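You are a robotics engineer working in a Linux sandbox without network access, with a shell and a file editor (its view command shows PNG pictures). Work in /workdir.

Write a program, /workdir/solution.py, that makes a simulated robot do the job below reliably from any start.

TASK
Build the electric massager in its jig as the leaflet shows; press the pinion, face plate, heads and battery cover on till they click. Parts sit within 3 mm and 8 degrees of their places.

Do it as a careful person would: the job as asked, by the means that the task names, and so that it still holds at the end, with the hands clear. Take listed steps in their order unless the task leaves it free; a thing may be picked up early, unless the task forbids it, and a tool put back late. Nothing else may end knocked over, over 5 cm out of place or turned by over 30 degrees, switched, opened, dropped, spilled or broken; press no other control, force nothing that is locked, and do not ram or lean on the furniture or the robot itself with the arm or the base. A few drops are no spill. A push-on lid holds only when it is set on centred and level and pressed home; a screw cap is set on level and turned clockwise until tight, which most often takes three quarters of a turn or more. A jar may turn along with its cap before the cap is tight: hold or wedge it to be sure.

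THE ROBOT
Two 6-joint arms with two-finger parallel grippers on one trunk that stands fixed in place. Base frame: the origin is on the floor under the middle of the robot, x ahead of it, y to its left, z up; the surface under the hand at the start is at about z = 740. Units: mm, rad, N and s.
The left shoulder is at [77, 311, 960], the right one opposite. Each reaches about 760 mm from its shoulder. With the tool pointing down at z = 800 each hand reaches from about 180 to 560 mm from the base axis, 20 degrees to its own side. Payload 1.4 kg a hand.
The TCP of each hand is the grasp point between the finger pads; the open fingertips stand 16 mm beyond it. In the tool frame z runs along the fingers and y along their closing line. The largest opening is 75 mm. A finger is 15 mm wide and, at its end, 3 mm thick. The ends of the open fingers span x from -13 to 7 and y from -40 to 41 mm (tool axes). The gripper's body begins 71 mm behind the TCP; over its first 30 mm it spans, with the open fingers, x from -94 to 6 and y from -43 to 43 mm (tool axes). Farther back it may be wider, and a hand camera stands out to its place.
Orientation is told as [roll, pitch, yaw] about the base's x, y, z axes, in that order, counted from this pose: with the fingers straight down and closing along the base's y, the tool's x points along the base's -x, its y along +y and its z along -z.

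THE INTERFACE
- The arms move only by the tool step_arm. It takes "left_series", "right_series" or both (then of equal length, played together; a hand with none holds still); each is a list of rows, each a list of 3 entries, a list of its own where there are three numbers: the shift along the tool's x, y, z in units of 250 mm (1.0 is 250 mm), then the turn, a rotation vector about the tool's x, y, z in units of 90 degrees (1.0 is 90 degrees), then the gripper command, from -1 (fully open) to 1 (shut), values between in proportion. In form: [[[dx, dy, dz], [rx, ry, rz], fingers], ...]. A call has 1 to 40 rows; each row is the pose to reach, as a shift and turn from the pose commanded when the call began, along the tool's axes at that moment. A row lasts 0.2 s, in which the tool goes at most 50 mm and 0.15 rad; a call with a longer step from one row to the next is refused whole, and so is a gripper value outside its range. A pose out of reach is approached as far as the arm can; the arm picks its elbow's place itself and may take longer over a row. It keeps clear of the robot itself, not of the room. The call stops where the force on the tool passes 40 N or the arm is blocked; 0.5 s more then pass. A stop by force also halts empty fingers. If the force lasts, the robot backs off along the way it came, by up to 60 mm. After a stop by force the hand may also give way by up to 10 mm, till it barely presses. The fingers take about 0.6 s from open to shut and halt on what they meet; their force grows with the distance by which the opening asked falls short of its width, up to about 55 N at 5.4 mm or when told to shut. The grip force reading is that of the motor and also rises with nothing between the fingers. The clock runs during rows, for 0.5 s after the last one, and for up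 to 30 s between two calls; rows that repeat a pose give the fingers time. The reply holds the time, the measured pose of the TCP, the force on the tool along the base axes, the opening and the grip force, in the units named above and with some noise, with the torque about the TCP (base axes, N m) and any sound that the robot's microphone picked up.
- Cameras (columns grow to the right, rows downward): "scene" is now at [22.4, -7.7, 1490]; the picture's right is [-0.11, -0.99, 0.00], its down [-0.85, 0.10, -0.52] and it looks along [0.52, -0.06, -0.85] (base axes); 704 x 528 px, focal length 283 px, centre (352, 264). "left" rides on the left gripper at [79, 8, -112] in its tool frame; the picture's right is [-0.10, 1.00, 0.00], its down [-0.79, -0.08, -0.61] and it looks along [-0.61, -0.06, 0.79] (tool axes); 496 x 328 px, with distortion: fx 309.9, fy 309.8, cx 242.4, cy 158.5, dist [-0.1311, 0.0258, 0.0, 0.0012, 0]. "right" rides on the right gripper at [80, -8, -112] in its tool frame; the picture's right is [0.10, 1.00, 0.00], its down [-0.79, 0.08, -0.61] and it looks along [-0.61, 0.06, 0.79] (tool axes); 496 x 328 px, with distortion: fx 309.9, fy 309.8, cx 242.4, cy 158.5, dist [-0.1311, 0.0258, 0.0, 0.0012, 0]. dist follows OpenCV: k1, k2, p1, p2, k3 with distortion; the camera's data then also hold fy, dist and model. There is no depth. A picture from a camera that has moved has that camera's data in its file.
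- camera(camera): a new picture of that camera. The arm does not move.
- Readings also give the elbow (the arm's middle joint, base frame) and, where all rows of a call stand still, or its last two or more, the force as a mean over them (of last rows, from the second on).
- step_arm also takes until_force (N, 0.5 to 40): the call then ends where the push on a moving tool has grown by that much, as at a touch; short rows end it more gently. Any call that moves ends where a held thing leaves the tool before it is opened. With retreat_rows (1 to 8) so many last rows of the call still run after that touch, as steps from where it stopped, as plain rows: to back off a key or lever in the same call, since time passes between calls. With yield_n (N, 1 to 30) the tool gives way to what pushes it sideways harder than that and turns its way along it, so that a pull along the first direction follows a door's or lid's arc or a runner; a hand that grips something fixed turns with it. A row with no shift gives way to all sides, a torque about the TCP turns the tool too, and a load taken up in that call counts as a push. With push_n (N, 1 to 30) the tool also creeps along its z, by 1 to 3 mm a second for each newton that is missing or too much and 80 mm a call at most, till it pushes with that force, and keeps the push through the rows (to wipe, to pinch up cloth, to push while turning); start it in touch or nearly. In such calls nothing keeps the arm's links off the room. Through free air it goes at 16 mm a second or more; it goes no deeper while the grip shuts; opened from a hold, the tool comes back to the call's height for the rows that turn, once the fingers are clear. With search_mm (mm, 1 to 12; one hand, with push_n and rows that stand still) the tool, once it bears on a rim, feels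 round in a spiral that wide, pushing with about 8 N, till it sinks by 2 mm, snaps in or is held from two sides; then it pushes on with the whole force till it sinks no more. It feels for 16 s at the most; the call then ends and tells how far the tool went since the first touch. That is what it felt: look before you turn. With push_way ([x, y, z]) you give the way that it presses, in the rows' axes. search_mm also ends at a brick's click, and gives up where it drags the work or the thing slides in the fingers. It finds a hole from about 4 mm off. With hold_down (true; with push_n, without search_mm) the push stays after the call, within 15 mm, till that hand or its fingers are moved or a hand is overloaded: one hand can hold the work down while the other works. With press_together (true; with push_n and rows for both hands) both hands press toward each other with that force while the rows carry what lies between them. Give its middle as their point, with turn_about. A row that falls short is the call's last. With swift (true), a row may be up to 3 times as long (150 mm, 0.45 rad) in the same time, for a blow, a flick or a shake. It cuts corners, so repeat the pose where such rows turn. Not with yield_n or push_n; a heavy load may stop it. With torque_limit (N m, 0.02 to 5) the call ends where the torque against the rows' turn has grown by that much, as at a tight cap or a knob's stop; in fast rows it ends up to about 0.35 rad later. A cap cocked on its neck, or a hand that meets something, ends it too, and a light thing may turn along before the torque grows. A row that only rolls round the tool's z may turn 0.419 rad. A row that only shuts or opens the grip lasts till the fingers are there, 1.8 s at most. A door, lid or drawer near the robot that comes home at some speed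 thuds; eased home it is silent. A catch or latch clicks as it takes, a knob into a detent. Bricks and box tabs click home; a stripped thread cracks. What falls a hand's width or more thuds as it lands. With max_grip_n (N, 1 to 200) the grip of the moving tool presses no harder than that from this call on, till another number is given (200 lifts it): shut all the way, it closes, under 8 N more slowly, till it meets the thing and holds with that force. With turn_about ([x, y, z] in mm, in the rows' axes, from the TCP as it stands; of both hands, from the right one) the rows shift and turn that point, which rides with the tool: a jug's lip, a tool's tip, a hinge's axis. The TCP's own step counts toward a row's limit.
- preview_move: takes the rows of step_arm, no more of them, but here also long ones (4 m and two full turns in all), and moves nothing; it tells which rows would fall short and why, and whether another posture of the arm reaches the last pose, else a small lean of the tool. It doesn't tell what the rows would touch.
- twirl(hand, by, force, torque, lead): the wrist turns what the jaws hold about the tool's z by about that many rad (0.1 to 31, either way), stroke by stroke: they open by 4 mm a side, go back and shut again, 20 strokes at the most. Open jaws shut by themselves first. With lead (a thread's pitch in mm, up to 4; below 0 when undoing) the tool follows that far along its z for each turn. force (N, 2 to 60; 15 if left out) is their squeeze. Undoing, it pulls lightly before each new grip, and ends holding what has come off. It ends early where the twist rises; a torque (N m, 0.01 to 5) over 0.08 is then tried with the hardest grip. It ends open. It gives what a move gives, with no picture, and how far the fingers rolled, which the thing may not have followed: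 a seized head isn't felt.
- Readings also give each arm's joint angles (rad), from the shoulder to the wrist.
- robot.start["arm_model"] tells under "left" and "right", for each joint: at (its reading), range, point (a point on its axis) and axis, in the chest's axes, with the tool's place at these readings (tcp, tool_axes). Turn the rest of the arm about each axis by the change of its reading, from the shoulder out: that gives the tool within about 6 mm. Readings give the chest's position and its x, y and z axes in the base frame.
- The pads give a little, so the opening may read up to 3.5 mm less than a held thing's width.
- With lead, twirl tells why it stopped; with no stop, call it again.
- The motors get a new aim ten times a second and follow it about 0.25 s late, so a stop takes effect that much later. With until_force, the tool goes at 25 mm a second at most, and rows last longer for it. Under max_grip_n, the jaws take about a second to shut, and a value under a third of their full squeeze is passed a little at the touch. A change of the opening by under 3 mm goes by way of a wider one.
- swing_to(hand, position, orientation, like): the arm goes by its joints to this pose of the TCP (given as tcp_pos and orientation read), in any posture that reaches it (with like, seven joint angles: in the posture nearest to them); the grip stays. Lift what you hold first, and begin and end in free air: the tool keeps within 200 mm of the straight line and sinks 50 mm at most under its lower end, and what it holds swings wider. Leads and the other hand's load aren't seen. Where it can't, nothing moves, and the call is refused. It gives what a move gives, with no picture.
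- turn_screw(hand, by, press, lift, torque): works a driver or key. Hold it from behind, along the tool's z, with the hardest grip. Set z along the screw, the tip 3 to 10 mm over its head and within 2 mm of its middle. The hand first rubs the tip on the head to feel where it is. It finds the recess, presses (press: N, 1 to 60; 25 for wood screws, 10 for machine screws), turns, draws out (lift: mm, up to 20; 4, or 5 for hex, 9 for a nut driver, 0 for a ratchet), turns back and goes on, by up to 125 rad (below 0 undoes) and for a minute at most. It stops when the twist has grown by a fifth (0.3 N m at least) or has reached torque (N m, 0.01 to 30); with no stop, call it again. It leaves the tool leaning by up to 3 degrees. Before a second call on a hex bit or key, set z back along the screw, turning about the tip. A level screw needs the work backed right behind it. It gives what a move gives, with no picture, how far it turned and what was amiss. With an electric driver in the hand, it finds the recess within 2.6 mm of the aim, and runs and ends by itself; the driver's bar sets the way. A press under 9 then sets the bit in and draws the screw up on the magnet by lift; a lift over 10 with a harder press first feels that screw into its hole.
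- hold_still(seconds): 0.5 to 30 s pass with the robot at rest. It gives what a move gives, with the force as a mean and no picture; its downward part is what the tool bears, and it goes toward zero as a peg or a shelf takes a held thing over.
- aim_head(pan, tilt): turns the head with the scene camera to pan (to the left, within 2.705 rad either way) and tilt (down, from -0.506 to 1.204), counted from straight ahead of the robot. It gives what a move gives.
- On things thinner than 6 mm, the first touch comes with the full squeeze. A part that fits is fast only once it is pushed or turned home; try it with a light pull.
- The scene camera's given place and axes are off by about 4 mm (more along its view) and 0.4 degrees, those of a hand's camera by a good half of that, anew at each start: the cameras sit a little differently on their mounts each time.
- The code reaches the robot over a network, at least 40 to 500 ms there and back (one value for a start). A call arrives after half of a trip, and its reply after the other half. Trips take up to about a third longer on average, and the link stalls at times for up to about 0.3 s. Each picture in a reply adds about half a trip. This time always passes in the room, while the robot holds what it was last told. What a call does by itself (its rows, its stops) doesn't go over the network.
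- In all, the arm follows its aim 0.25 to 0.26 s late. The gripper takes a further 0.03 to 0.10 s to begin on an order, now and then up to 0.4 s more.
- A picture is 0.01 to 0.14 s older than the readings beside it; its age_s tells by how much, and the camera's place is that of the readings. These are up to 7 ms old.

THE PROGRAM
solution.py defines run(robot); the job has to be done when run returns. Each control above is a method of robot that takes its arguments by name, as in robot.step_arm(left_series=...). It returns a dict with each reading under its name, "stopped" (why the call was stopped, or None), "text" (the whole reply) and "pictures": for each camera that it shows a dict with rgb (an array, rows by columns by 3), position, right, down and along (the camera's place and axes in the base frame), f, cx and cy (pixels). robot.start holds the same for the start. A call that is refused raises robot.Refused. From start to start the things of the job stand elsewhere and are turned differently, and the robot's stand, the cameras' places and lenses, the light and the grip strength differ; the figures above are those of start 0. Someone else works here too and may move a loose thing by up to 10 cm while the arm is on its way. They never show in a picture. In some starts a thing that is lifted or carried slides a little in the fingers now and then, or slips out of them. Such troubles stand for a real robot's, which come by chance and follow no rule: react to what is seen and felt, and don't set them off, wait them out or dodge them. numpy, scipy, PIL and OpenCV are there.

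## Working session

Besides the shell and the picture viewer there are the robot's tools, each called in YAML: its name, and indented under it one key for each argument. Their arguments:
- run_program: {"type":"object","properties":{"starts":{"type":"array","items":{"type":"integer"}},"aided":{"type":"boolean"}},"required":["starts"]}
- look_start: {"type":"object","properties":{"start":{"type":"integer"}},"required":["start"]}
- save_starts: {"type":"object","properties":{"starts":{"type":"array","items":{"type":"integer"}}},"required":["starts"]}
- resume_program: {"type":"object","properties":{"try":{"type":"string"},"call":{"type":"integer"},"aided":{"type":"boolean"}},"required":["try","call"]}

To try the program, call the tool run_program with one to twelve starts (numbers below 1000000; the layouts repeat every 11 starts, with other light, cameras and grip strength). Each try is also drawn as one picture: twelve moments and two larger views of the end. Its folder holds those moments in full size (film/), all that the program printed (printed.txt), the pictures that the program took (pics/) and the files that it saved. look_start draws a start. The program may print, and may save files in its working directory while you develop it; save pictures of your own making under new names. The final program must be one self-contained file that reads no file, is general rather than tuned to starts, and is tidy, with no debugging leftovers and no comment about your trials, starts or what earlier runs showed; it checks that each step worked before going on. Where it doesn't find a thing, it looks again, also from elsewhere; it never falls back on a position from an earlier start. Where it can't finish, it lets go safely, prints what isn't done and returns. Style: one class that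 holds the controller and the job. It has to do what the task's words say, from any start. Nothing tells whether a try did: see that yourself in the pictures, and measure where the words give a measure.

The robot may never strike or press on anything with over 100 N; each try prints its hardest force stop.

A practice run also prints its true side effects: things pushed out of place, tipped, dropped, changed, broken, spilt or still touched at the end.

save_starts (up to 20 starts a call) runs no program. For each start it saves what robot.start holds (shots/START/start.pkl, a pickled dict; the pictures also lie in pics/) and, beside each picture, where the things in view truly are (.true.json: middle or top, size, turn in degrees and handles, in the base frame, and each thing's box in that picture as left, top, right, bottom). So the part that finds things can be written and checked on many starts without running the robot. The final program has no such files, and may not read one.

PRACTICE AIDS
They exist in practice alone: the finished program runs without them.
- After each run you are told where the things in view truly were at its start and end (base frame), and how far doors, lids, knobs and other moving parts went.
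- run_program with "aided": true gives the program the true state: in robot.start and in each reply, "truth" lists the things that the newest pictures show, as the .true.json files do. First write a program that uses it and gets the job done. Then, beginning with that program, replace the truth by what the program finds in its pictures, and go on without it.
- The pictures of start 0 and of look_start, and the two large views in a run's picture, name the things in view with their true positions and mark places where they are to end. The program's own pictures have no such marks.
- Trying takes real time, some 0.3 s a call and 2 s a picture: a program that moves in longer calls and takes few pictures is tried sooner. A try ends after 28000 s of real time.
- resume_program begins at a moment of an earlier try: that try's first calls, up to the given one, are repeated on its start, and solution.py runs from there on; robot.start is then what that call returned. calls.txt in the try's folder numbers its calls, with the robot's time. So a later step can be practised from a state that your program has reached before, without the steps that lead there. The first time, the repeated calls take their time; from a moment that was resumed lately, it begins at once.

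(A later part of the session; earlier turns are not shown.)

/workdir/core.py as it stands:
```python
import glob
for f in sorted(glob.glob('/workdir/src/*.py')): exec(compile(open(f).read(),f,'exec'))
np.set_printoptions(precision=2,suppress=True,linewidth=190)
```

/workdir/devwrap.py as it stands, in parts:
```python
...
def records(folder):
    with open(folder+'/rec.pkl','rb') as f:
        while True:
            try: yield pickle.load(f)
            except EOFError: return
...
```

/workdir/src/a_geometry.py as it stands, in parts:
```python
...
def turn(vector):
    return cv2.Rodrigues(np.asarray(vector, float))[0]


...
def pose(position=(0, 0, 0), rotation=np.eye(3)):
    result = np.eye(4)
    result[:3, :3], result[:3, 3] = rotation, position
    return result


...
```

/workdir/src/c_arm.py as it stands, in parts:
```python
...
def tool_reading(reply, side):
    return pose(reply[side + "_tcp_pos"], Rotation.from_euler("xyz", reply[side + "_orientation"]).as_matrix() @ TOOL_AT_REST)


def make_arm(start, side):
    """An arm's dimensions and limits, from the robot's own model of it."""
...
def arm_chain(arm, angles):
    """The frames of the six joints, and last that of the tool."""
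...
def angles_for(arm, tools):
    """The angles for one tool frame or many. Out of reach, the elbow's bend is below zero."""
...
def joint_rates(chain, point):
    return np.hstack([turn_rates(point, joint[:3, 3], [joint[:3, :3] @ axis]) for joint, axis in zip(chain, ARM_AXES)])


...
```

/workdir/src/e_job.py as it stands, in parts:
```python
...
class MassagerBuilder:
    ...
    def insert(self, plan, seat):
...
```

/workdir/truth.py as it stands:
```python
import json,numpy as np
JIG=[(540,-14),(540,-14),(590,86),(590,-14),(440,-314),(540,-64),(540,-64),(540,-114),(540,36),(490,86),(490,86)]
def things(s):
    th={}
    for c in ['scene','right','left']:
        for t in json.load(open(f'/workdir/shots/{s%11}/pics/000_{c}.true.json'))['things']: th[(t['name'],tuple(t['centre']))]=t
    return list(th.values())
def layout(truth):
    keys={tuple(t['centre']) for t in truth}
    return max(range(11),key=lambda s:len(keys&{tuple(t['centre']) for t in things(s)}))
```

```bash
cd /workdir && cat src/b_shapes.py src/c_arm.py devwrap.py; cat runs/008_start7/calls.txt | tr '\n' ';'
```

```text
# ---------------------------------------------------------------- the parts
# A part's frame is at the middle of its foot, z up. A shape has edges(eye), solids, and the
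# period: the turn about z after which it looks the same (0 if any turn will do).


def shape(edges, solids, period=0.0):
    return Record(edges=edges, solids=solids, period=period)


def facing(edges, eye):
    """How squarely each sample of a level outline faces the eye, from -1 to 1."""
    return (unit(edges[:, :2]) * unit(eye[:2] - edges[:, :2])).sum(1)


def teeth(count, root, tip, z, tone=0):
    half = np.pi / count
    corners = [np.array([r * np.cos(angle), r * np.sin(angle), z])
               for k in range(count + 1)
               for r, angle in zip((root, tip, tip, root), (2 * k + np.array([-0.65, -0.22, 0.22, 0.65])) * half)]
    return np.vstack([line(a, b, np.cross(unit(b - a), Z), tone, 9) for a, b in zip(corners[:4 * count], corners[1:])])


def rounded_edge(eye, start, end, radius, faces):
    """The outline that a rounded edge between two faces (their normals) shows to the eye."""
    start, end = np.array(start, float), np.array(end, float)
    along = unit(end - start)
    to_eye = (eye - start) - along * ((eye - start) @ along)
    share = radius / np.linalg.norm(to_eye)
    for side in (-1, 1):
        out = unit(to_eye) * share + side * np.sqrt(1 - share ** 2) * np.cross(along, unit(to_eye))
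        if all(out @ face >= 0 for face in faces):
            return line(start + out * radius, end + out * radius, out)
    return np.zeros((0, 10))


SIGNS = list(itertools.product((-1, 1), repeat=2))
PINS = [(18.0 * a, 18.0 * b) for a, b in SIGNS]


def upright_corners(eye, x, y, low, high, radius):
    return np.vstack([rounded_edge(eye, (a * (x - radius), b * (y - radius), low),
                                   (a * (x - radius), b * (y - radius), high), radius, (a * X, b * Y))
                      for a, b in SIGNS])


def wheel_shape(count, root, tip, top, bore):
    """A toothed disc with an upright hub."""
    upper, lower = teeth(count, root, tip, 4.85), teeth(count, root, tip, 0)
    mean_upper, mean_lower = (ring((root + tip) / 2, z, spacing=1.5) for z in (4.85, 0))
    crown = ring(5.6, top, spacing=1.3)
    hole = ring(bore, top, tone=-1) if bore else np.zeros((0, 10))

    def edges(eye):
        above, below = (upper, lower) if np.linalg.norm(eye) < 270 else (mean_upper, mean_lower)
        return np.vstack([above[np.abs(facing(above, eye) + 0.15) > 0.2], below[facing(below, eye) > 0.35],
                          flanks(eye, tip - 0.3, 0.3, 4.6, spacing=1.0), crown[facing(crown, eye) < 0],
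                          flanks(eye, 6.05, 5.8, top - 1.2, spacing=1.2), hole])

    return shape(edges, [cylinder(root, 0, 4.85), cylinder(6, 0, top - 0.3)], 2 * np.pi / count)


def motor_shape():
    fixed = np.vstack([ring(11.55, 29.6), ring(12, 4.3), ring(11.75, 0.2),
                       ring(4, 30.4, spacing=1.2), ring(1.7, 39.3)])
    return shape(lambda eye: np.vstack([fixed, flanks(eye, 12, 2, 28), flanks(eye, 2, 32, 39, spacing=1.0)]),
                 [cylinder(12, 0, 29.5), cylinder(2, 0, 39.2)])


def head_shape():
    nubs = [(8.55 * np.cos(angle), 8.55 * np.sin(angle)) for angle in np.arange(7) * 2 * np.pi / 7]
    fixed = np.vstack([ring(13, 0.3, spacing=1.2), ring(13, 9.7)] + [ring(1.4, 23.7, x, y, 1)[::2] for x, y in nubs])

    def edges(eye):
        cones = [line(foot[:3], tip[:3], foot[6:9], spacing=2.8) for x, y in nubs
                 for foot, tip in zip(flanks(eye, 3.3, 9.7, 10.7, x, y), flanks(eye, 1.4, 22.7, 23.7, x, y))]
        return np.vstack([fixed, flanks(eye, 13, 1, 9, spacing=1.0)] + cones)

    solids = [cylinder(radius, 9.7, top, x, y) for x, y in nubs + [(0, 0)] for radius, top in ((1.5, 23.5), (2.4, 16.5))]
    return shape(edges, [cylinder(13, 0, 9.7)] + solids, 2 * np.pi / 7)


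def plate_shape():
    fixed = np.vstack([ring(47, 7.8, tone=1), ring(47, 4.4), ring(7.05, 19), ring(7.9, 7.8)]
                      + [ring(6.63, 7.8, x, y, spacing=1.5) for x, y in PINS])
    return shape(lambda eye: np.vstack([fixed, flanks(eye, 7.9, 8.5, 18)]),
                 [cylinder(47, 4.4, 7.8), cylinder(44, 0, 4.4), cylinder(7.9, 0, 18.7)], np.pi / 2)


def battery_shape():
    label = rectangle(-5.8, 5.8, -14.25, 14.25, 18.1, 0.5, 1)

    def edges(eye):
        level = [rounded_edge(eye, middle - length, middle + length, 2, (a * out, b * Z))
                 for a, b in SIGNS for out, width, length in ((X, 7.1, 19 * Y), (Y, 19, 7 * X))
                 for middle in [a * width * out + (9 + 7 * b) * Z]]
        return np.vstack([label, upright_corners(eye, 9.1, 21, 2, 16, 2)] + level)

    return shape(edges, [block(-8.6, 8.6, -20.5, 20.5, 0.5, 17.5)], np.pi)


def switch_shape():
    fixed = np.vstack([rectangle(-7.7, 7.7, -21, 21, 11.25, 2), rectangle(-7.9, 7.9, -21.2, 21.2, 0, 2), ring(3.1, 17.6)]
                      + [rectangle(-4.05, 4.05, y - 3.35, y + 3.35, 12.15, 0.5, -1, 1.5) for y in (-13.25, 13.25)])
    return shape(lambda eye: np.vstack([fixed, flanks(eye, 3.1, 15, 17.2, spacing=1), upright_corners(eye, 7.9, 21.2, 1, 10, 1)]),
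                 [block(-7.9, 7.9, -20.9, 20.9, 0, 11.25), block(-4, 4, -4, 4, 0, 14), cylinder(3.1, 0, 17.6)], np.pi)


def cover_shape():
    fixed = np.vstack([rectangle(-27, 27, -28, 28, z, 4) for z in (0, 20.8)] + [ring(6.45, 22.1, spacing=1.2)])
    return shape(lambda eye: np.vstack([fixed, upright_corners(eye, 27, 28, 1, 19, 4)]),
                 [block(-27, 27, -25, 25, 0, 20.8), block(-24, 24, -28, 28, 0, 20.8)], np.pi)


def jig_shape():
    """The housing in its jig. The frame is on the table under the cup, the battery bay towards -y."""
    posts = [(30.7, 43.9), (-30.7, 43.9), (48.6, -22.6), (-48.6, -22.6)]
    fixed = np.vstack(
        [ring(47, 60, tone=1), ring(44.45, 60, tone=-1), ring(12.5, 37, tone=-1),
         rectangle(-25, 25, -101.2, -53.1, 42.9, 2.5, 1), rectangle(-21.65, 21.65, -75.75, -56.45, 42.9, 1.5, -1),
         rectangle(-21.65, 21.65, -97.8, -80.5, 42.9, 1.5, -1), rectangle(-62, 62, -124, 68, 7.6, 10, 0, 3)]
        + [ring(4.3, 9.4, x, y, -1) for x in (-50.1, 50.1) for y in (56.15, -112.2)]
        + [ring(6, 47.2, x, y, 1) for x, y in PINS] + [ring(1.4, 63.2, x, y) for x, y in PINS]
        + [ring(6, 38.9, x, y) for x, y in posts])

    def edges(eye):
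        return np.vstack([fixed, flanks(eye, 47, 38, 58)] + [flanks(eye, 6, 14, 36, x, y, 0, 2) for x, y in posts]
                         + [flanks(eye, 2, 50, 61, x, y) for x, y in PINS])

    solids = ([cylinder(47, 15, 60, bore=44.45), cylinder(47, 15, 37), cylinder(40, 7.6, 15),
               block(-27, 27, -104, -40, 22, 38), block(-25, 25, -101.2, -53.1, 30, 42.9),
               block(-40, 40, -100, -72, 7.6, 22), block(-62, 62, -124, 68, 0, 7.6)]
              + [cylinder(6, 7.6, 38.9, x, y) for x, y in posts] + [cylinder(5, 22, 31, x, -86) for x in (-33.8, 33.8)]
              + [cylinder(radius, 30, top, x, y) for x, y in PINS for radius, top in ((6, 47.2), (2, 63))])
    return shape(edges, solids, 2 * np.pi)


JIG = jig_shape()


def grip(width, low, yaw=None, ahead=(1.0,)):
    """A way to hold a part: its width there, the fingertips' height over its foot, the hand's
    yaw (modulo half a turn; None if any), and how far past its middle the fingertips may be."""
    return Record(width=width, low=low, yaw=yaw, ahead=ahead)


def part(name, form, bulk, grips, seats, entry, pressed=False, symmetry=0.0):
    """bulk: solids for the hand to keep clear of. seats: its places in the jig's frame. entry:
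    how high over a seat it meets what it goes on. symmetry: the turn after which it fits again."""
    return Record(name=name, shape=form, bulk=bulk or form.solids, grips=grips, seats=seats, entry=entry,
                  pressed=pressed, symmetry=symmetry, height=bounds_of(form.solids).span[1, 2])


MOTOR = part("motor", motor_shape(), None, [grip(24, 21.5)], [upright((0, 0, 17))], 20)
PINION = part("pinion", wheel_shape(12, 8.85, 10, 12, 2.05), None, [grip(12, 6.5)],
              [upright((0, 0, 47.5))], 9.5, pressed=True)
GEAR = part("gear", wheel_shape(22, 16.3, 17.7, 26, 0), None, [grip(12, 13)],
            [upright((x, y, 47)) for x, y in PINS], 16)
PLATE = part("face plate", plate_shape(), None, [grip(16, 9)], [upright((0, 0, 56))], 13,
             pressed=True, symmetry=np.pi / 2)
HEAD = part("head", head_shape(), [cylinder(13, 0, 10), cylinder(11.5, 0, 24)], [grip(26, 2.5)],
            [upright((x, y, 65)) for x, y in PINS], 8, pressed=True)
SWITCH = part("switch", switch_shape(), None, [grip(16, 6, 0.5 * np.pi), grip(42, 6, 0.0)],
              [upright((0, -89.15, 38), np.pi / 2)], 5, symmetry=np.pi)
BATTERY = part("battery", battery_shape(), None, [grip(18, 9, 0.5 * np.pi), grip(42, 9, 0.0)],
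               [upright((0, -66.1, 38), np.pi / 2)], 5, symmetry=np.pi)
COVER = part("battery cover", cover_shape(), None,
             [grip(54, 12, 0.5 * np.pi, (1.0, -12.0, -20.0)), grip(56, 12, 0.0, (1.0, -12.0, -20.0))],
             [upright((0, -77.15, 38), np.pi / 2)], 19, pressed=True, symmetry=np.pi)
LEAFLET_ORDER = [MOTOR, PINION, GEAR, PLATE, HEAD, SWITCH, BATTERY, COVER]


# ---------------------------------------------------------------- the hand (tool frame)

FINGER_APEX = np.array([7.0, 0, 15.3])
FINGER_TIP = np.array([1.5, 0, 15.6])
# Cuts through a finger: z, the x of its near and far side, and how thick it is at each.
FINGER_CUTS = np.array([[16, 7, -4.3, 1.8, 1.8], [1.3, 6.3, -18, 4.8, 3], [-12, 5.7, -30, 7.6, 4],
                        [-50, 6, -64, 23.2, 15], [-71, 6, -84, 28, 28]])
HAND_BODY = [(-94, 6, -45, 45, -101, -71), (-80, -8, -36, 36, -200, -101), (6, 80, -22, 22, -150, -125)]


def finger_cut(z, gap, side):
    """The four corners of a finger's cut at z."""
    near, far, thick_near, thick_far = (np.interp(-z, -FINGER_CUTS[:, 0], column) for column in FINGER_CUTS.T[1:])
    return np.array([(x, side * (gap / 2 + out), z) for x, out in ((near, 0), (near, thick_near), (far, thick_far), (far, 0))])


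def hand_solids(gap):
    fingers = [hull(np.vstack([finger_cut(z, gap, side) for z in span]))
               for side in (-1, 1) for span in ((16, 1.3, -12), (-12, -50, -71))]
    return fingers + [block(*box) for box in HAND_BODY] + [block(-60, 8, -75, 75, -80, -60)]


@functools.cache
def finger_points(gap):
    """Points on the fingers' faces, close together near the tips."""
    points = []
    for side, z in itertools.product((-1, 1), np.r_[16:-14:-2.5, -16:-72:-6]):
        corners = finger_cut(z, gap, side)
        for a, b in zip(corners, np.roll(corners, 1, 0)):
            count = int(np.linalg.norm(b - a) / (3 if z > -15 else 9)) + 1
            points.append(a + np.arange(count)[:, None] / count * (b - a))
    return np.vstack(points)


def body_points(mount):
    """Points on the hand's body and on its camera."""
    boxes = [np.array(list(itertools.product(*(np.linspace(box[k], box[k + 1], 3) for k in (0, 2, 4))))) for box in HAND_BODY]
    camera = itertools.product((-21, 0, 21), (-21, 0, 21), (-23, 1))
    return np.vstack(boxes + [carry(mount, list(camera))])


def finger_shape(gap):
    """The fingers' outlines as their own camera sees them."""
    outer = [(6.94, 1.49, 15), (5.58, 7.57, -11.96), (5.9, 23.19, -50)]
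    inner = [(-4.24, 0, 15.93), (-17.95, 0.06, 1.33), (-45, 1.85, -29)]
    lines = []
    for side in (-1, 1):
        for corners, way in ((outer, side), (inner, -side)):
            corners = [(x, side * (gap / 2 + out), z) for x, out, z in corners]
            lines += [line(a, b, way * Y, -1, 3) for a, b in zip(corners, corners[1:])]
    fixed = np.vstack(lines)
    return shape(lambda eye: fixed, [])


def fit_fingers(views, mount):
    """Where a camera on this mount sees the fingers, against where they should be."""
    own = [Record(**{**vars(view), "frame": mount, "blockers": [], "shape": finger_shape(view.gap)}) for view in views]
    start = pose(np.median([best_shifts(view, view.shape, np.eye(4), 13, 1)[0][1][:3, 3] for view in own], 0))
    return fit(None, own, start, np.eye(4), trust_of(1, 1, 1, 0.05, 0.05, 0.05), (4, 3, 2, 2, 1.5, 1, 1, 0.8)).frame


def leaning(yaw, lean):
    """The tool's axes when it leans from straight down towards the heading yaw."""
    return turn(Z * yaw) @ turn(Y * (np.pi - lean))


def grasp_frame(hold, yaw, lean, ahead):
    """The tool's frame in the frame of a part that it holds."""
    axes = leaning(yaw, lean)
    position = ahead * np.array([np.cos(yaw), np.sin(yaw), 0]) - axes @ FINGER_TIP
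    position[2] = hold.low - (axes @ FINGER_APEX)[2]
    return pose(position, axes)


# ---------------------------------------------------------------- the arms
# An arm's six angles: heading, upper arm's slope from upright, elbow's bend, wrist's bend,
# wrist's side swing, and the roll about the tool's z.

ARM_AXES = (Z, Y, Y, Y, X, Z)
TOOL_AT_REST = np.diag([-1.0, 1.0, -1.0])


def tool_reading(reply, side):
    return pose(reply[side + "_tcp_pos"], Rotation.from_euler("xyz", reply[side + "_orientation"]).as_matrix() @ TOOL_AT_REST)


def make_arm(start, side):
    """An arm's dimensions and limits, from the robot's own model of it."""
    model, used = start["arm_model"][side], [0, 1, 3, 4, 5, 6]
    chest = pose(start["chest position"], np.array(start["chest axes"]).T)
    points, axes = np.array(model["point"])[used] + chest[:3, 3], np.array(model["axis"])[used]
    tool = pose(model["tcp"] + chest[:3, 3], Rotation.from_matrix(np.array(model["tool_axes"]).T).as_matrix())
    wrist = points[5] + axes[5] * ((points[4] - points[5]) @ axes[5])
    lengths = np.linalg.norm([points[2] - points[1], points[3] - points[2], wrist - points[3]], axis=1)
    arm = Record(side=side, base=np.r_[points[0, :2], points[1, 2]], lengths=lengths,
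                 shoulder=np.linalg.norm(points[1, :2] - points[0, :2]), wrist=carry(inverse(tool), wrist))
    angles = angles_for(arm, tool)
    sense = np.sign([axis @ joint[:3, :3] @ own for axis, joint, own in zip(axes, arm_chain(arm, angles), ARM_AXES)])
    travel = np.array(model["range"])[used] - np.array(model["at"])[used, None]
    arm.limits = np.sort(angles[:, None] + sense[:, None] * travel, axis=1)
    return arm


def arm_chain(arm, angles):
    """The frames of the six joints, and last that of the tool."""
    frame, frames = np.eye(4), []
    for offset, axis, angle in zip([arm.base, X * arm.shoulder, *np.outer(arm.lengths, Z), 0 * Z], ARM_AXES, angles):
        frame = frame @ pose(offset, turn(axis * angle))
        frames.append(frame)
    return frames + [frame @ pose(-arm.wrist)]


def angles_for(arm, tools):
    """The angles for one tool frame or many. Out of reach, the elbow's bend is below zero."""
    axes = tools[..., :3, :3]
    wrist = tools[..., :3, 3] + axes @ arm.wrist - arm.base
    heading = np.arctan2(wrist[..., 1], wrist[..., 0])
    cos, sin = np.cos(heading)[..., None], np.sin(heading)[..., None]
    outward, sideways = cos * axes[..., 0, :] + sin * axes[..., 1, :], cos * axes[..., 1, :] - sin * axes[..., 0, :]
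    slope = np.arctan2(outward[..., 2], axes[..., 2, 2]) % (2 * np.pi)
    upper, fore, hand = arm.lengths
    out = np.hypot(wrist[..., 0], wrist[..., 1]) - arm.shoulder - hand * np.sin(slope)
    up = wrist[..., 2] - hand * np.cos(slope)
    stretch = (out ** 2 + up ** 2 - upper ** 2 - fore ** 2) / (2 * upper * fore)
    elbow = np.arccos(np.clip(stretch, -1, 1)) - np.maximum(stretch - 1, 0)
    shoulder = np.arctan2(out, up) - np.arctan2(fore * np.sin(elbow), upper + fore * np.cos(elbow))
    return np.stack([heading, shoulder, elbow, slope - shoulder - elbow, -np.arcsin(np.clip(sideways[..., 2], -1, 1)),
                     np.arctan2(sideways[..., 0], sideways[..., 1])], -1)


# An arm's 21 errors: its joints' zeros, the sag of its three bends, and a step of its base
# and of its tool.


def sag_levers(angles, arm):
    """How far out the wrist is from each of the three bends, in units of 500 mm."""
    reach = arm.lengths * np.sin(np.cumsum(angles[..., 1:4], -1))
    return np.cumsum(reach[..., ::-1], -1)[..., ::-1] / 500


def true_angles(arm, angles):
    result = angles + arm.errors[:6]
    result[..., 1:4] += arm.errors[6:9] * sag_levers(angles, arm)
    return result


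def base_error(arm):
    return nudged(pose(arm.base), arm.errors[9:15]) @ pose(-arm.base)


def true_tool(arm, angles):
    """Where the tool truly is when the motors read these angles."""
    return base_error(arm) @ arm_chain(arm, true_angles(arm, angles))[-1] @ nudged(np.eye(4), arm.errors[15:])


def angles_to_read(arm, tools):
    """What the motors read when the tool is truly at these frames."""
    angles = angles_for(arm, inverse(base_error(arm)) @ tools @ inverse(nudged(np.eye(4), arm.errors[15:])))
    return angles - (true_angles(arm, angles - arm.errors[:6]) - (angles - arm.errors[:6]))


def turn_rates(point, origin, axes):
    """The steps of a frame at the point for turns about the axes (rows) through the origin."""
    return np.vstack([np.cross(axes, point - origin).T, np.transpose(axes)])


def joint_rates(chain, point):
    return np.hstack([turn_rates(point, joint[:3, 3], [joint[:3, :3] @ axis]) for joint, axis in zip(chain, ARM_AXES)])


def error_rates(arm, angles, point):
    """The steps of a frame at the point, which rides with the tool, for each of the arm's errors."""
    chain = [base_error(arm) @ frame for frame in arm_chain(arm, true_angles(arm, angles))]
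    joints, tool = joint_rates(chain, point), chain[-1]
    return np.hstack([joints, joints[:, 1:4] * sag_levers(angles, arm), np.eye(6, 3), turn_rates(point, arm.base + arm.errors[9:12], np.eye(3)),
                      np.eye(6, 3) @ tool[:3, :3], turn_rates(point, tool[:3, 3], tool[:3, :3].T)])


def error_trust(arm):
    """The information matrix of an arm's errors before it has seen anything. The readings are
    off by degrees but only by millimetres, so the base's step must offset the joints' zeros."""
    spread = np.r_[np.radians([0.8, 1.0, 1.2, 3.5, 2.0, 3.0, 0.7, 0.7, 0.7]), 6, 6, 6,
                   np.radians([0.25] * 3), 1, 1, 1, np.radians([0.3] * 3)]
    chain = arm_chain(arm, angles_for(arm, pose(arm.base + [330, 0, -100], leaning(0, 0))))
    mix = np.eye(21)
    mix[9:12, :6] = joint_rates(chain, chain[-1][:3, 3])[:3]
    return mix.T @ np.diag(spread ** -2.0) @ mix


def ease_of(arm, tools):
    """How well the arm's joints suit these tool frames: up to 1, and below 0 if they don't."""
    angles = angles_to_read(arm, tools)
    both = np.stack([angles, true_angles(arm, angles)])
    room = np.minimum(both - arm.limits[:, 0], arm.limits[:, 1] - both).min(0)
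    room[..., 2] = both[..., 2].min(0) - 0.12
    return np.minimum((room - 0.1) / [0.2, 0.2, 0.55, 0.25, 0.6, 0.2], 1).min(-1)
import core,pickle,time,os,traceback,sys
from core import *
import truth as T
KIND={'nylon gear':GEAR,'switch module':SWITCH,'battery pack':BATTERY,'small motor':MOTOR,'brass pinion':PINION,'massage head':HEAD,'battery cover':COVER,'face plate':PLATE}
class Recorder:
    def __init__(s,robot):
        s.robot=robot;s.start=robot.start;s.Refused=robot.Refused;s.f=open('rec.pkl','wb');s.n=0;pickle.dump(('start',{},robot.start),s.f)
    def __getattr__(s,name):
        def call(**kw):
            r=getattr(s.robot,name)(**kw);s.n+=1;pickle.dump((name,kw,r),s.f);s.f.flush();return r
        return call
def records(folder):
    with open(folder+'/rec.pkl','rb') as f:
        while True:
            try: yield pickle.load(f)
            except EOFError: return
class Done(Exception): pass
class Replay:
    def __init__(s,folder):
        s.it=records(folder);s.start=next(s.it)[2];s.n=0;s.Refused=RuntimeError
    def __getattr__(s,name):
        def call(**kw):
            try: n,k,r=next(s.it)
            except StopIteration: raise Done('end of record')
            s.n+=1
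            if n!=name or k.get('camera')!=kw.get('camera'): raise Done(f'diverged at {s.n}: {name} vs {n}')
            return r
        return call
def fmt(w):
    if isinstance(w,np.ndarray) and w.shape==(6,): w=np.r_[w[:3],np.degrees(w[3:])]
    if isinstance(w,(np.ndarray,list,tuple)): return '['+' '.join(fmt(x) for x in (w.tolist() if isinstance(w,np.ndarray) else w))+']'
    if isinstance(w,(float,np.floating)): return f'{w:.2f}' if abs(w)<1 else f'{w:.1f}'
    return str(w)
def overlay(view,items,scale=3,size=420,pad=25):
    im=cv2.resize(view.rgb.astype(np.uint8)[...,::-1],None,fx=scale,fy=scale,interpolation=cv2.INTER_CUBIC);allp=[]
    for form,frame in items:
        e,seen=visible_edges(view,form,frame)
        allp.append(project(view,carry(frame,e[:,:3])));e=e[seen]
        if not len(e): continue
        px,al,ac=edges_in_picture(view,e,frame)
        off,w=nearest_edges(edge_profiles(view,px,al,ac,e[:,9],3),1.0)
        for p,o,ww in zip(px,off,w):
            col=(0,255,0) if abs(o)<0.6 and ww>0.3 else (0,0,255) if ww>0.3 else (255,128,0)
            cv2.circle(im,tuple(np.round(((p+.5)*scale-.5)*16).astype(int)),14,col,-1,cv2.LINE_AA,4)
    if pad is not None:
        p=allp[0];a=np.maximum((p.min(0)-pad)*scale,0).astype(int);b=np.maximum((p.max(0)+pad)*scale,a+9).astype(int)
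        if a[0]<im.shape[1]-5 and a[1]<im.shape[0]-5: im=im[a[1]:b[1],a[0]:b[0]]
    if view.rgb.shape[0]==328: im=im[::-1,::-1]
    k=size/max(im.shape[:2]);return cv2.resize(im,None,fx=k,fy=k,interpolation=cv2.INTER_AREA if k<1 else cv2.INTER_CUBIC)
class Dev(MassagerBuilder):
    out='.'
    def trace(s,*words,text=False,views=None,found=None,form=None):
        extra=''
        if text: extra=' | '+' / '.join(l for l in s.reply['text'].split('\n') if not l.startswith(('left','right','time_s','chest','head pan')))
        with open(s.out+'/trace.txt','a') as f: print(f"{s.robot.n:3d} t{s.reply['time_s']:.0f}",*map(fmt,words),extra,file=f)
        if views:
            os.makedirs(s.out+'/ov',exist_ok=True)
            for k,v in enumerate(views): cv2.imwrite(f'{s.out}/ov/{s.robot.n:03d}_{k}.jpg',overlay(v,[(form,found.frame)]+([(JIG,s.jig)] if form is not JIG else [])))
def go(robot,cls=Dev):
    t0=time.time();c0=time.process_time();r=Recorder(robot)
    try: cls(r).build()
    except Exception: print(traceback.format_exc()[-900:])
    print('calls',r.n,'real %.0f cpu %.0f'%(time.time()-t0,time.process_time()-c0))
class Aided(Dev):
    def find_jig(s):
        r=s.robot.camera(camera='scene');L=T.layout(r['truth']);s.jig=s.jig_from_scene=pose([T.JIG[L][0]+2,T.JIG[L][1]+26,740])
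        s.things=[Record(part=KIND[t['name']],frame=upright([*t['centre'][:2],740],np.radians(t['yaw'])),seat=None) for t in r['truth'] if t['name'] in KIND]
1 4.1 s step_arm;2 7.7 s step_arm;3 7.8 s camera;4 12.8 s step_arm;5 12.9 s camera;6 16.7 s step_arm;7 16.8 s camera;8 22.2 s step_arm;9 22.3 s camera;10 24.9 s step_arm;11 25.0 s camera;12 30.1 s step_arm;13 30.2 s camera;14 32.6 s step_arm;15 32.7 s camera;16 38.6 s step_arm;17 42.1 s step_arm;18 42.2 s camera;19 46.1 s step_arm;20 46.3 s camera;21 52.3 s step_arm;22 52.4 s camera;23 57.1 s step_arm;24 57.2 s camera;25 62.2 s step_arm;26 62.3 s camera;27 65.4 s step_arm;28 65.5 s camera;29 69.9 s step_arm;30 73.3 s step_arm;31 78.9 s step_arm;32 79.1 s camera;33 81.0 s step_arm;34 81.2 s camera;35 82.9 s step_arm;36 87.0 s step_arm;37 91.9 s step_arm;38 92.0 s camera;39 92.3 s camera;40 94.2 s step_arm;41 94.4 s camera;42 94.6 s camera;43 96.3 s step_arm;44 96.5 s camera;45 96.8 s camera;46 98.5 s step_arm;47 98.6 s camera;48 98.9 s camera;49 100.6 s step_arm;50 100.8 s camera;51 101.0 s camera;52 102.7 s step_arm;53 102.8 s camera;54 103.1 s camera;55 104.9 s step_arm;56 107.6 s step_arm;57 109.8 s step_arm;58 109.9 s camera;59 110.2 s camera;60 111.9 s step_arm;61 114.0 s step_arm;62 114.1 s camera;63 114.3 s camera;64 119.7 s step_arm;65 122.4 s step_arm;66 122.5 s camera;67 124.8 s step_arm;68 124.9 s camera;69 126.3 s step_arm;70 129.5 s step_arm;71 133.4 s step_arm;72 133.6 s camera;
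```

```bash
cd /workdir && cat mont.py && ls runs/008_start7/pics | tr '\n' ' ' && ls runs/008_start7/ov | tr '\n' ' '
```

```text
import sys,cv2,numpy as np,os
def mont(files,out,cols=3,scale=1.0,flip=True,crop=None):
    ims=[]
    for f in files:
        im=cv2.imread(f) if isinstance(f,str) else f
        if flip and im.shape[:2]==(328,496): im=im[::-1,::-1]
        if crop: im=im[crop[1]:crop[3],crop[0]:crop[2]]
        im=cv2.resize(im,None,fx=scale,fy=scale,interpolation=cv2.INTER_CUBIC)
        if isinstance(f,str): cv2.putText(im,os.path.basename(f),(3,14),0,0.5,(0,255,255),1)
        ims.append(im)
    h=max(i.shape[0] for i in ims);w=max(i.shape[1] for i in ims)
    rows=(len(ims)+cols-1)//cols
    M=np.zeros((rows*h,cols*w,3),np.uint8)
    for k,i in enumerate(ims): M[k//cols*h:k//cols*h+i.shape[0],k%cols*w:k%cols*w+i.shape[1]]=i
    cv2.imwrite(out,M)
if __name__=='__main__':
    mont(sys.argv[4:],sys.argv[1],int(sys.argv[2]),float(sys.argv[3]))
000_left.json 000_left.png 000_right.json 000_right.png 000_scene.json 000_scene.png 004_scene.json 004_scene.png 006_left.json 006_left.png 009_left.json 009_left.png 012_left.json 012_left.png 014_left.json 014_left.png 017_left.json 017_left.png 019_left.json 019_left.png 023_right.json 023_right.png 026_right.json 026_right.png 029_right.json 029_right.png 031_right.json 031_right.png 034_right.json 034_right.png 036_right.json 036_right.png 042_right.json 042_right.png 044_right.json 044_right.png 049_right.json 049_right.png 051_left.json 051_left.png 053_right.json 053_right.png 054_left.json 054_left.png 056_right.json 056_right.png 057_left.json 057_left.png 060_right.json 060_right.png 061_left.json 061_left.png 063_right.json 063_right.png 064_left.json 064_left.png 066_right.json 066_right.png 067_left.json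 067_left.png 072_right.json 072_right.png 073_left.json 073_left.png 077_right.json 077_right.png 078_left.json 078_left.png 082_left.json 082_left.png 084_left.json 084_left.png 090_left.json 090_left.png 039_0.jpg 039_1.jpg 042_0.jpg 042_1.jpg 045_0.jpg 045_1.jpg 048_0.jpg 048_1.jpg 051_0.jpg 051_1.jpg 054_0.jpg 054_1.jpg 059_0.jpg 059_1.jpg 063_0.jpg 063_1.jpg 
```

```bash
cd /workdir/runs/008_start7 && python3 ../../mont.py ../../v/a.png 2 1.5 pics/066_right.png pics/067_left.png pics/072_right.png pics/073_left.png pics/077_right.png pics/078_left.png
```

```text
(no output)
```

View /workdir/v/a.png

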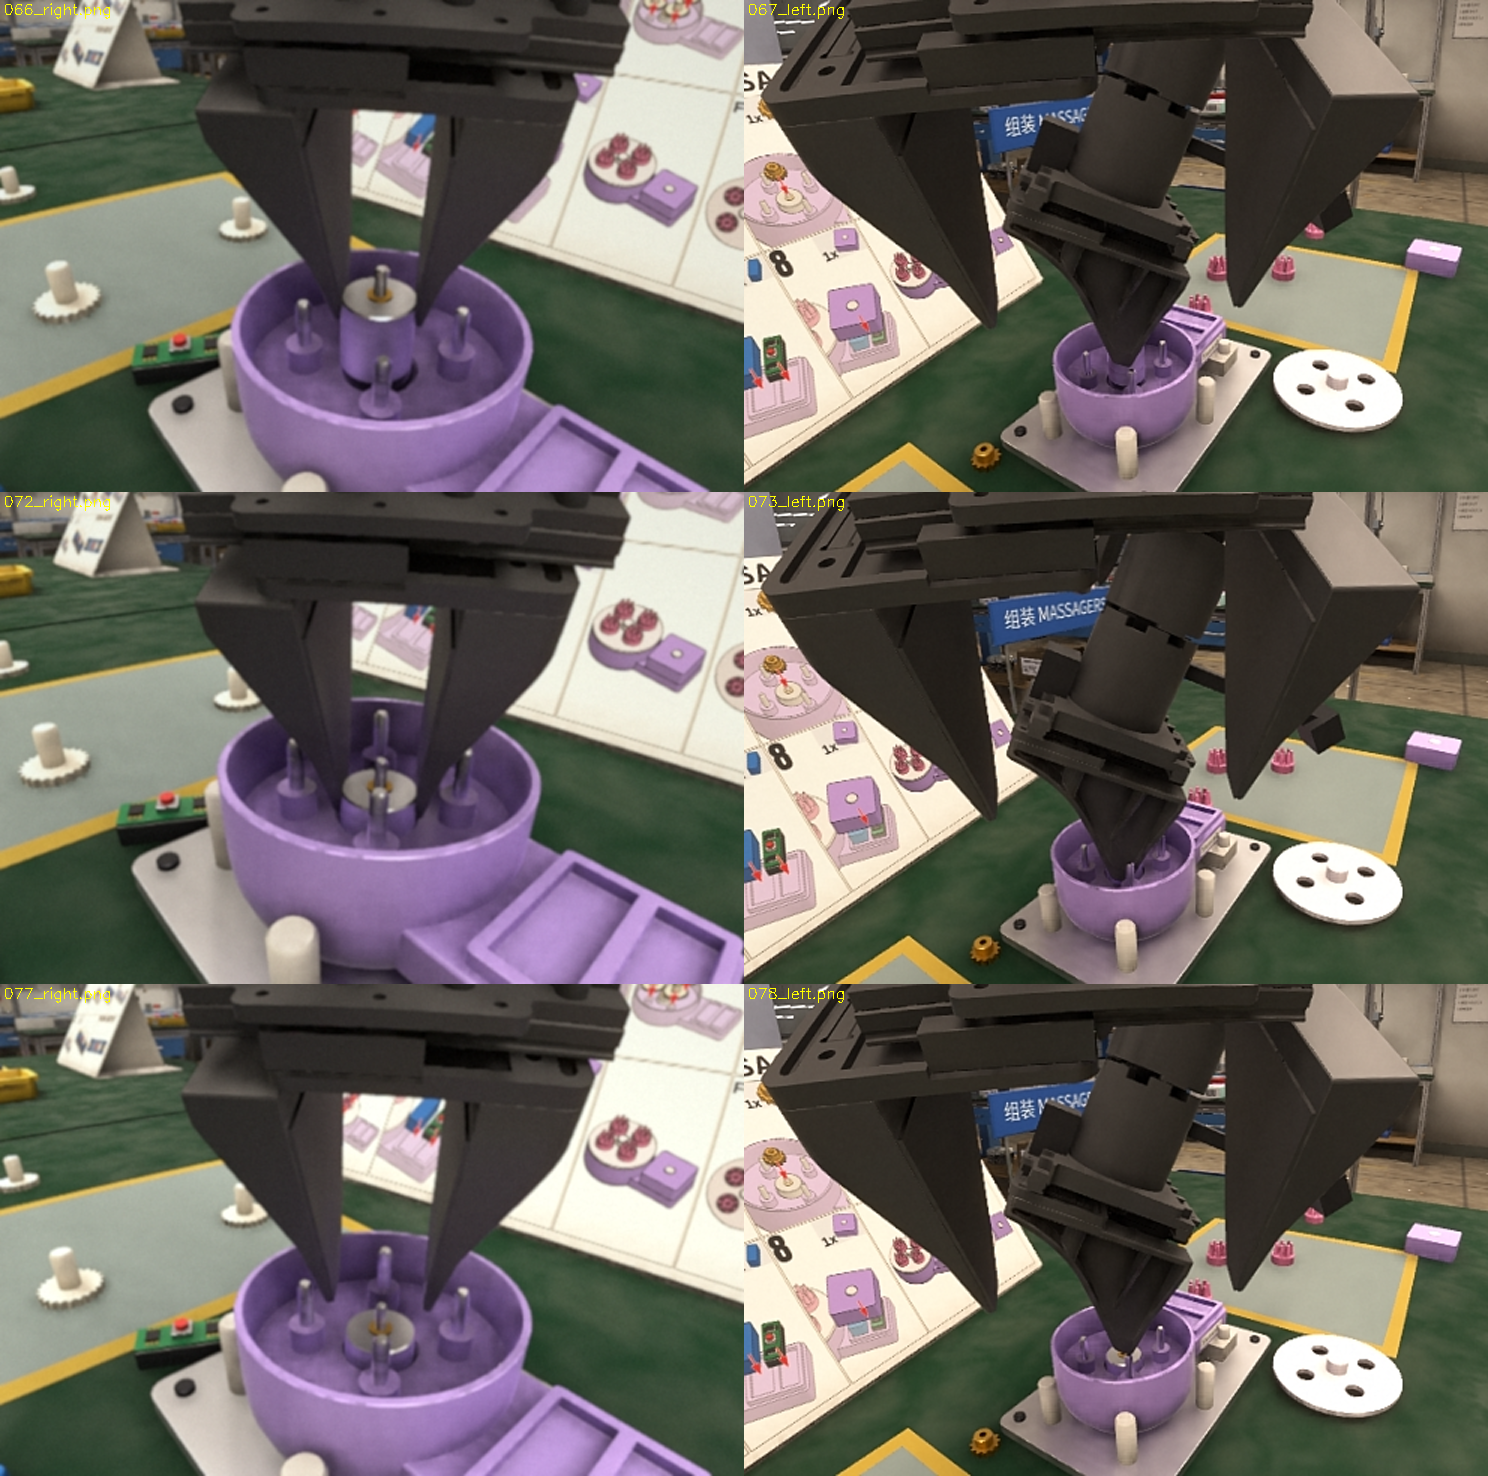

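```bash
cd /workdir && cat > an8.py <<'E'
import sys
from devwrap import *
prev=None
a,b=int(sys.argv[2]),int(sys.argv[3])
for n,(name,kw,r) in enumerate(records(sys.argv[1])):
    if name=='start': prev=r;continue
    if name!='step_arm': continue
    side='left' if 'left_series' in kw else 'right'
    if a<=n<=b:
        rows=kw[side+'_series'];T0=tool_reading(prev,side);T1=tool_reading(r,side)
        want=T0[:3,:3]@(np.array(rows[-1][0])*250)
        print(n,side[0],len(rows),{k:v for k,v in kw.items() if 'series' not in k and k!='push_way'},'asked',want.round(1),'got',(T1[:3,3]-T0[:3,3]).round(1),'F',r[side+'_contact_force'],r['stopped'])
        extra=[l for l in r['text'].split('\n') if not l.startswith(('left','right','time_s','chest','head pan'))]
        if extra: print('     ',' / '.join(extra)[:300])
    prev=r
E
python3 an8.py runs/008_start7 36 72; python3 - <<'E'
import sys;sys.path.insert(0,'/workdir')
from devwrap import *
for n,(name,kw,r) in enumerate(records('/workdir/runs/008_start7')):
    if n==57: print(r['text']);print(r.keys())
E
```

```text
36 r 17 {} asked [ 161.2 -148.9   49.7] got [ 160.5 -147.    50.2] F [0.2, 0.2, 0.5] None
37 l 21 {} asked [ 180.8 -446.     4.3] got [ 178.8 -442.8   10.4] F [-4.4, 3.7, 0.2] None
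40 r 5 {} asked [ -1.6   3.9 -11.6] got [ -0.6   1.7 -10.7] F [0.3, -0.1, 1.0] None
43 r 4 {} asked [ 2.2  4.2 13.1] got [-1.2  2.7 -1.2] F [2.2, -0.2, -1.5] None
46 r 4 {} asked [3.8 5.1 6.6] got [3.3 3.8 3.6] F [-1.8, -0.8, -0.5] None
49 r 4 {} asked [-1.7 -7.8 -5.6] got [-1.7 -3.4 -4. ] F [2.1, 1.5, -1.5] None
52 r 4 {} asked [-0.  -2.2  3. ] got [-1.5 -1.3 -0.2] F [1.1, 0.5, -1.1] None
55 r 4 {} asked [ 0.1 -0.3 -2.6] got [1.  0.2 0.7] F [2.7, 1.0, -0.7] None
56 r 9 {'until_force': 10} asked [ -4.   -1.8 -37.1] got [  0.7  -0.7 -20.7] F [-1.1, -0.7, 2.3] None
57 r 8 {'push_n': 8} asked [0. 0. 0.] got [ 0.2  0.1 -0.8] F [0.0, -1.6, 7.4] None
60 r 2 {} asked [0. 0. 0.] got [0.9 1.3 0.2] F [-1.1, -0.8, 4.5] None
61 r 7 {} asked [ 2.1  0.7 53.8] got [-3.4 -1.6 20.9] F [0.0, 0.4, -1.5] None
64 r 22 {} asked [-266.2 -358.2   74.6] got [-260.8 -357.2   78.4] F [2.5, -1.0, -2.1] None
65 l 10 {} asked [ 127.2   -7.5 -116.1] got [ 128.6  -13.1 -107.8] F [-3.0, 0.6, 1.7] None
67 l 7 {} asked [ 10.7  -3.  -39.1] got [  5.1  -2.4 -44.9] F [-5.2, 1.8, 1.0] None
69 l 2 {} asked [0. 0. 0.] got [ 2.5 -0.4  1.8] F [-2.7, 2.0, 0.0] None
70 l 13 {} asked [-69.4 -84.3  63.1] got [-66.6 -82.9  61.4] F [2.6, -2.5, 0.9] None
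71 r 16 {} asked [183.8 263.3  16.1] got [174.6 258.2  12.6] F [-1.2, -1.4, -1.2] None
time_s: 109.8
left_tcp_pos: [457.2, 14.4, 923.0]
left_orientation: [-0.037, -0.601, -0.881]
left_contact_force: [-0.6, 1.2, -0.1]
left_mean force: [-1.98, 1.26, -0.24]
left_moment: [0.02, -0.03, 0.01]
left_finger_gap: 75.0
left_grasp_force: 0.1
left_joint angles: [0.576, 0.501, 0.0, 1.485, 0.585, 1.365, -0.257]
left_elbow: [183.1, 220.1, 1191.0]
right_tcp_pos: [539.4, -89.6, 793.3]
right_orientation: [0.059, -0.443, 0.649]
right_contact_force: [0.0, -1.6, 7.4]
right_mean force: [-0.94, -0.55, 7.16]
right_moment: [-0.03, 0.14, 0.0]
right_finger_gap: 22.3
right_grasp_force: 60.2
right_joint angles: [0.379, 0.92, 0.0, 1.253, 0.553, 1.398, -0.246]
right_elbow: [274.1, -215.0, 1120.0]
right joints allow a turn about the tool's z of: [2.269, -1.745]
chest position: [-0.0, -0.1, 959.9]
chest axes: [[1.0, 0.0, 0.0002], [0.0, 1.0, 0.0], [-0.0002, 0.0, 1.0]]
head pan, tilt: [-0.124, 1.018]
dict_keys(['stopped', 'text', 'time_s', 'left_tcp_pos', 'left_orientation', 'left_contact_force', 'left_mean force', 'left_moment', 'left_finger_gap', 'left_grasp_force', 'left_joint angles', 'left_elbow', 'right_tcp_pos', 'right_orientation', 'right_contact_force', 'right_mean force', 'right_moment', 'right_finger_gap', 'right_grasp_force', 'right_joint angles', 'right_elbow', "right joints allow a turn about the tool's z of", 'chest position', 'chest axes', 'head pan, tilt', 'truth', 'pictures'])
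```

```bash
cd /workdir && cat > an9.py <<'E'
import sys
from devwrap import *
np.set_printoptions(precision=3,suppress=True,linewidth=150)
rows_={'left':[],'right':[]}
for n,(name,kw,r) in enumerate(records(sys.argv[1])):
    if name=='start':
        arms={s:make_arm(r,s) for s in rows_};cmd={s:tool_reading(r,s) for s in rows_};continue
    if name!='step_arm' or n>56: continue
    for s in rows_:
        if s+'_series' in kw:
            row=kw[s+'_series'][-1];cmd[s]=cmd[s]@pose(np.array(row[0])*250,turn(np.array(row[1])*np.pi/2))
        a=arms[s];q=angles_for(a,tool_reading(r,s));qc=angles_for(a,cmd[s]);ch=arm_chain(a,q);J=joint_rates(ch,ch[-1][:3,3])
        F=r.get(s+'_mean force',r[s+'_contact_force'])
        tau=-(J[:3].T@np.array(F)/1000+J[3:].T@np.array(r[s+'_moment']))
        rows_[s].append(np.r_[qc-q,tau,s+'_series' in kw])
for s in rows_:
    A=np.array(rows_[s]);print(s)
    for j in range(6):
        p=np.polyfit(A[:,j],A[:,6+j],1);print(j,p,np.std(A[:,6+j]-np.polyval(p,A[:,j])).round(3),'lag sd',(A[:,j].std()*1000).round(1))
    print((A[A[:,12]>0][:,:6]*1000).round(0))
E
python3 an9.py runs/008_start7
```

```text
left
0 [25.27   0.043] 0.214 lag sd 4.1
1 [-8.909 -0.071] 0.255 lag sd 10.2
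2 [73.517  0.104] 0.432 lag sd 8.2
3 [ 4.37  -0.148] 0.554 lag sd 6.4
4 [ 2.368 -0.012] 0.113 lag sd 8.4
5 [ 2.177 -0.008] 0.049 lag sd 5.9
[[  3. -12.  11. -11.   6.   6.]
 [ -7.  11.  -8.  -9.  -6.  -4.]
 [  6.  15. -13.  12.  12.  12.]
 [ -7. -18.  11.  -9. -14.  -8.]
 [  7.   6.   1.   1.  13.   7.]
 [ -4. -17.  -5.   5.  -8.  12.]
 [  6. -15.  10. -11.  15.   7.]
 [  6.  -7.   4.   7.  -5.  -6.]
 [ -1.   7.  -9.   6.  11.   3.]
 [ -5.  15. -16.  -2.   7.  -2.]]
right
0 [20.949  0.018] 0.236 lag sd 5.0
1 [16.168  0.082] 0.373 lag sd 11.2
2 [36.595 -0.018] 0.441 lag sd 7.3
3 [-10.576   0.013] 0.381 lag sd 7.9
4 [-4.264 -0.012] 0.086 lag sd 6.0
5 [ 1.257 -0.007] 0.05 lag sd 6.2
[[-11.  -4.   4.  -7. -11.  -9.]
 [  0.   2.   6. -10.  -1.   3.]
 [ -7.  14. -10.   7. -11.  -8.]
 [  4. -12.  -2.   3.   6.   1.]
 [ -7. -19.   3. -10.  -9.  -8.]
 [ -4. -20.  10.   3.  -7.  11.]
 [  5. -12.  11. -10.   7.   8.]
 [-10.   8. -11.   7. -12. -11.]
 [  2.  10.  15. -13.   2.  -1.]
 [  1.  10.  14. -16.  -9.  -8.]
 [  2.   7.  13. -15.  -6.  -7.]
 [ -4.  11.   8. -13.  -9.  -3.]
 [  5.  13.   6. -14.   4.   7.]
 [  5. -15.   5. -12.   5.   9.]
 [  3. -19.   2.  -9.  -8.   2.]
 [ -4. -18.   5.  -6.  -8.  -7.]
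 [ -7. -16. -11.  10. -11.  -9.]
 [ -8. -19.   9. -11. -12.  -8.]
 [ -5.  12.  14. -21.  -6.  -3.]]
```

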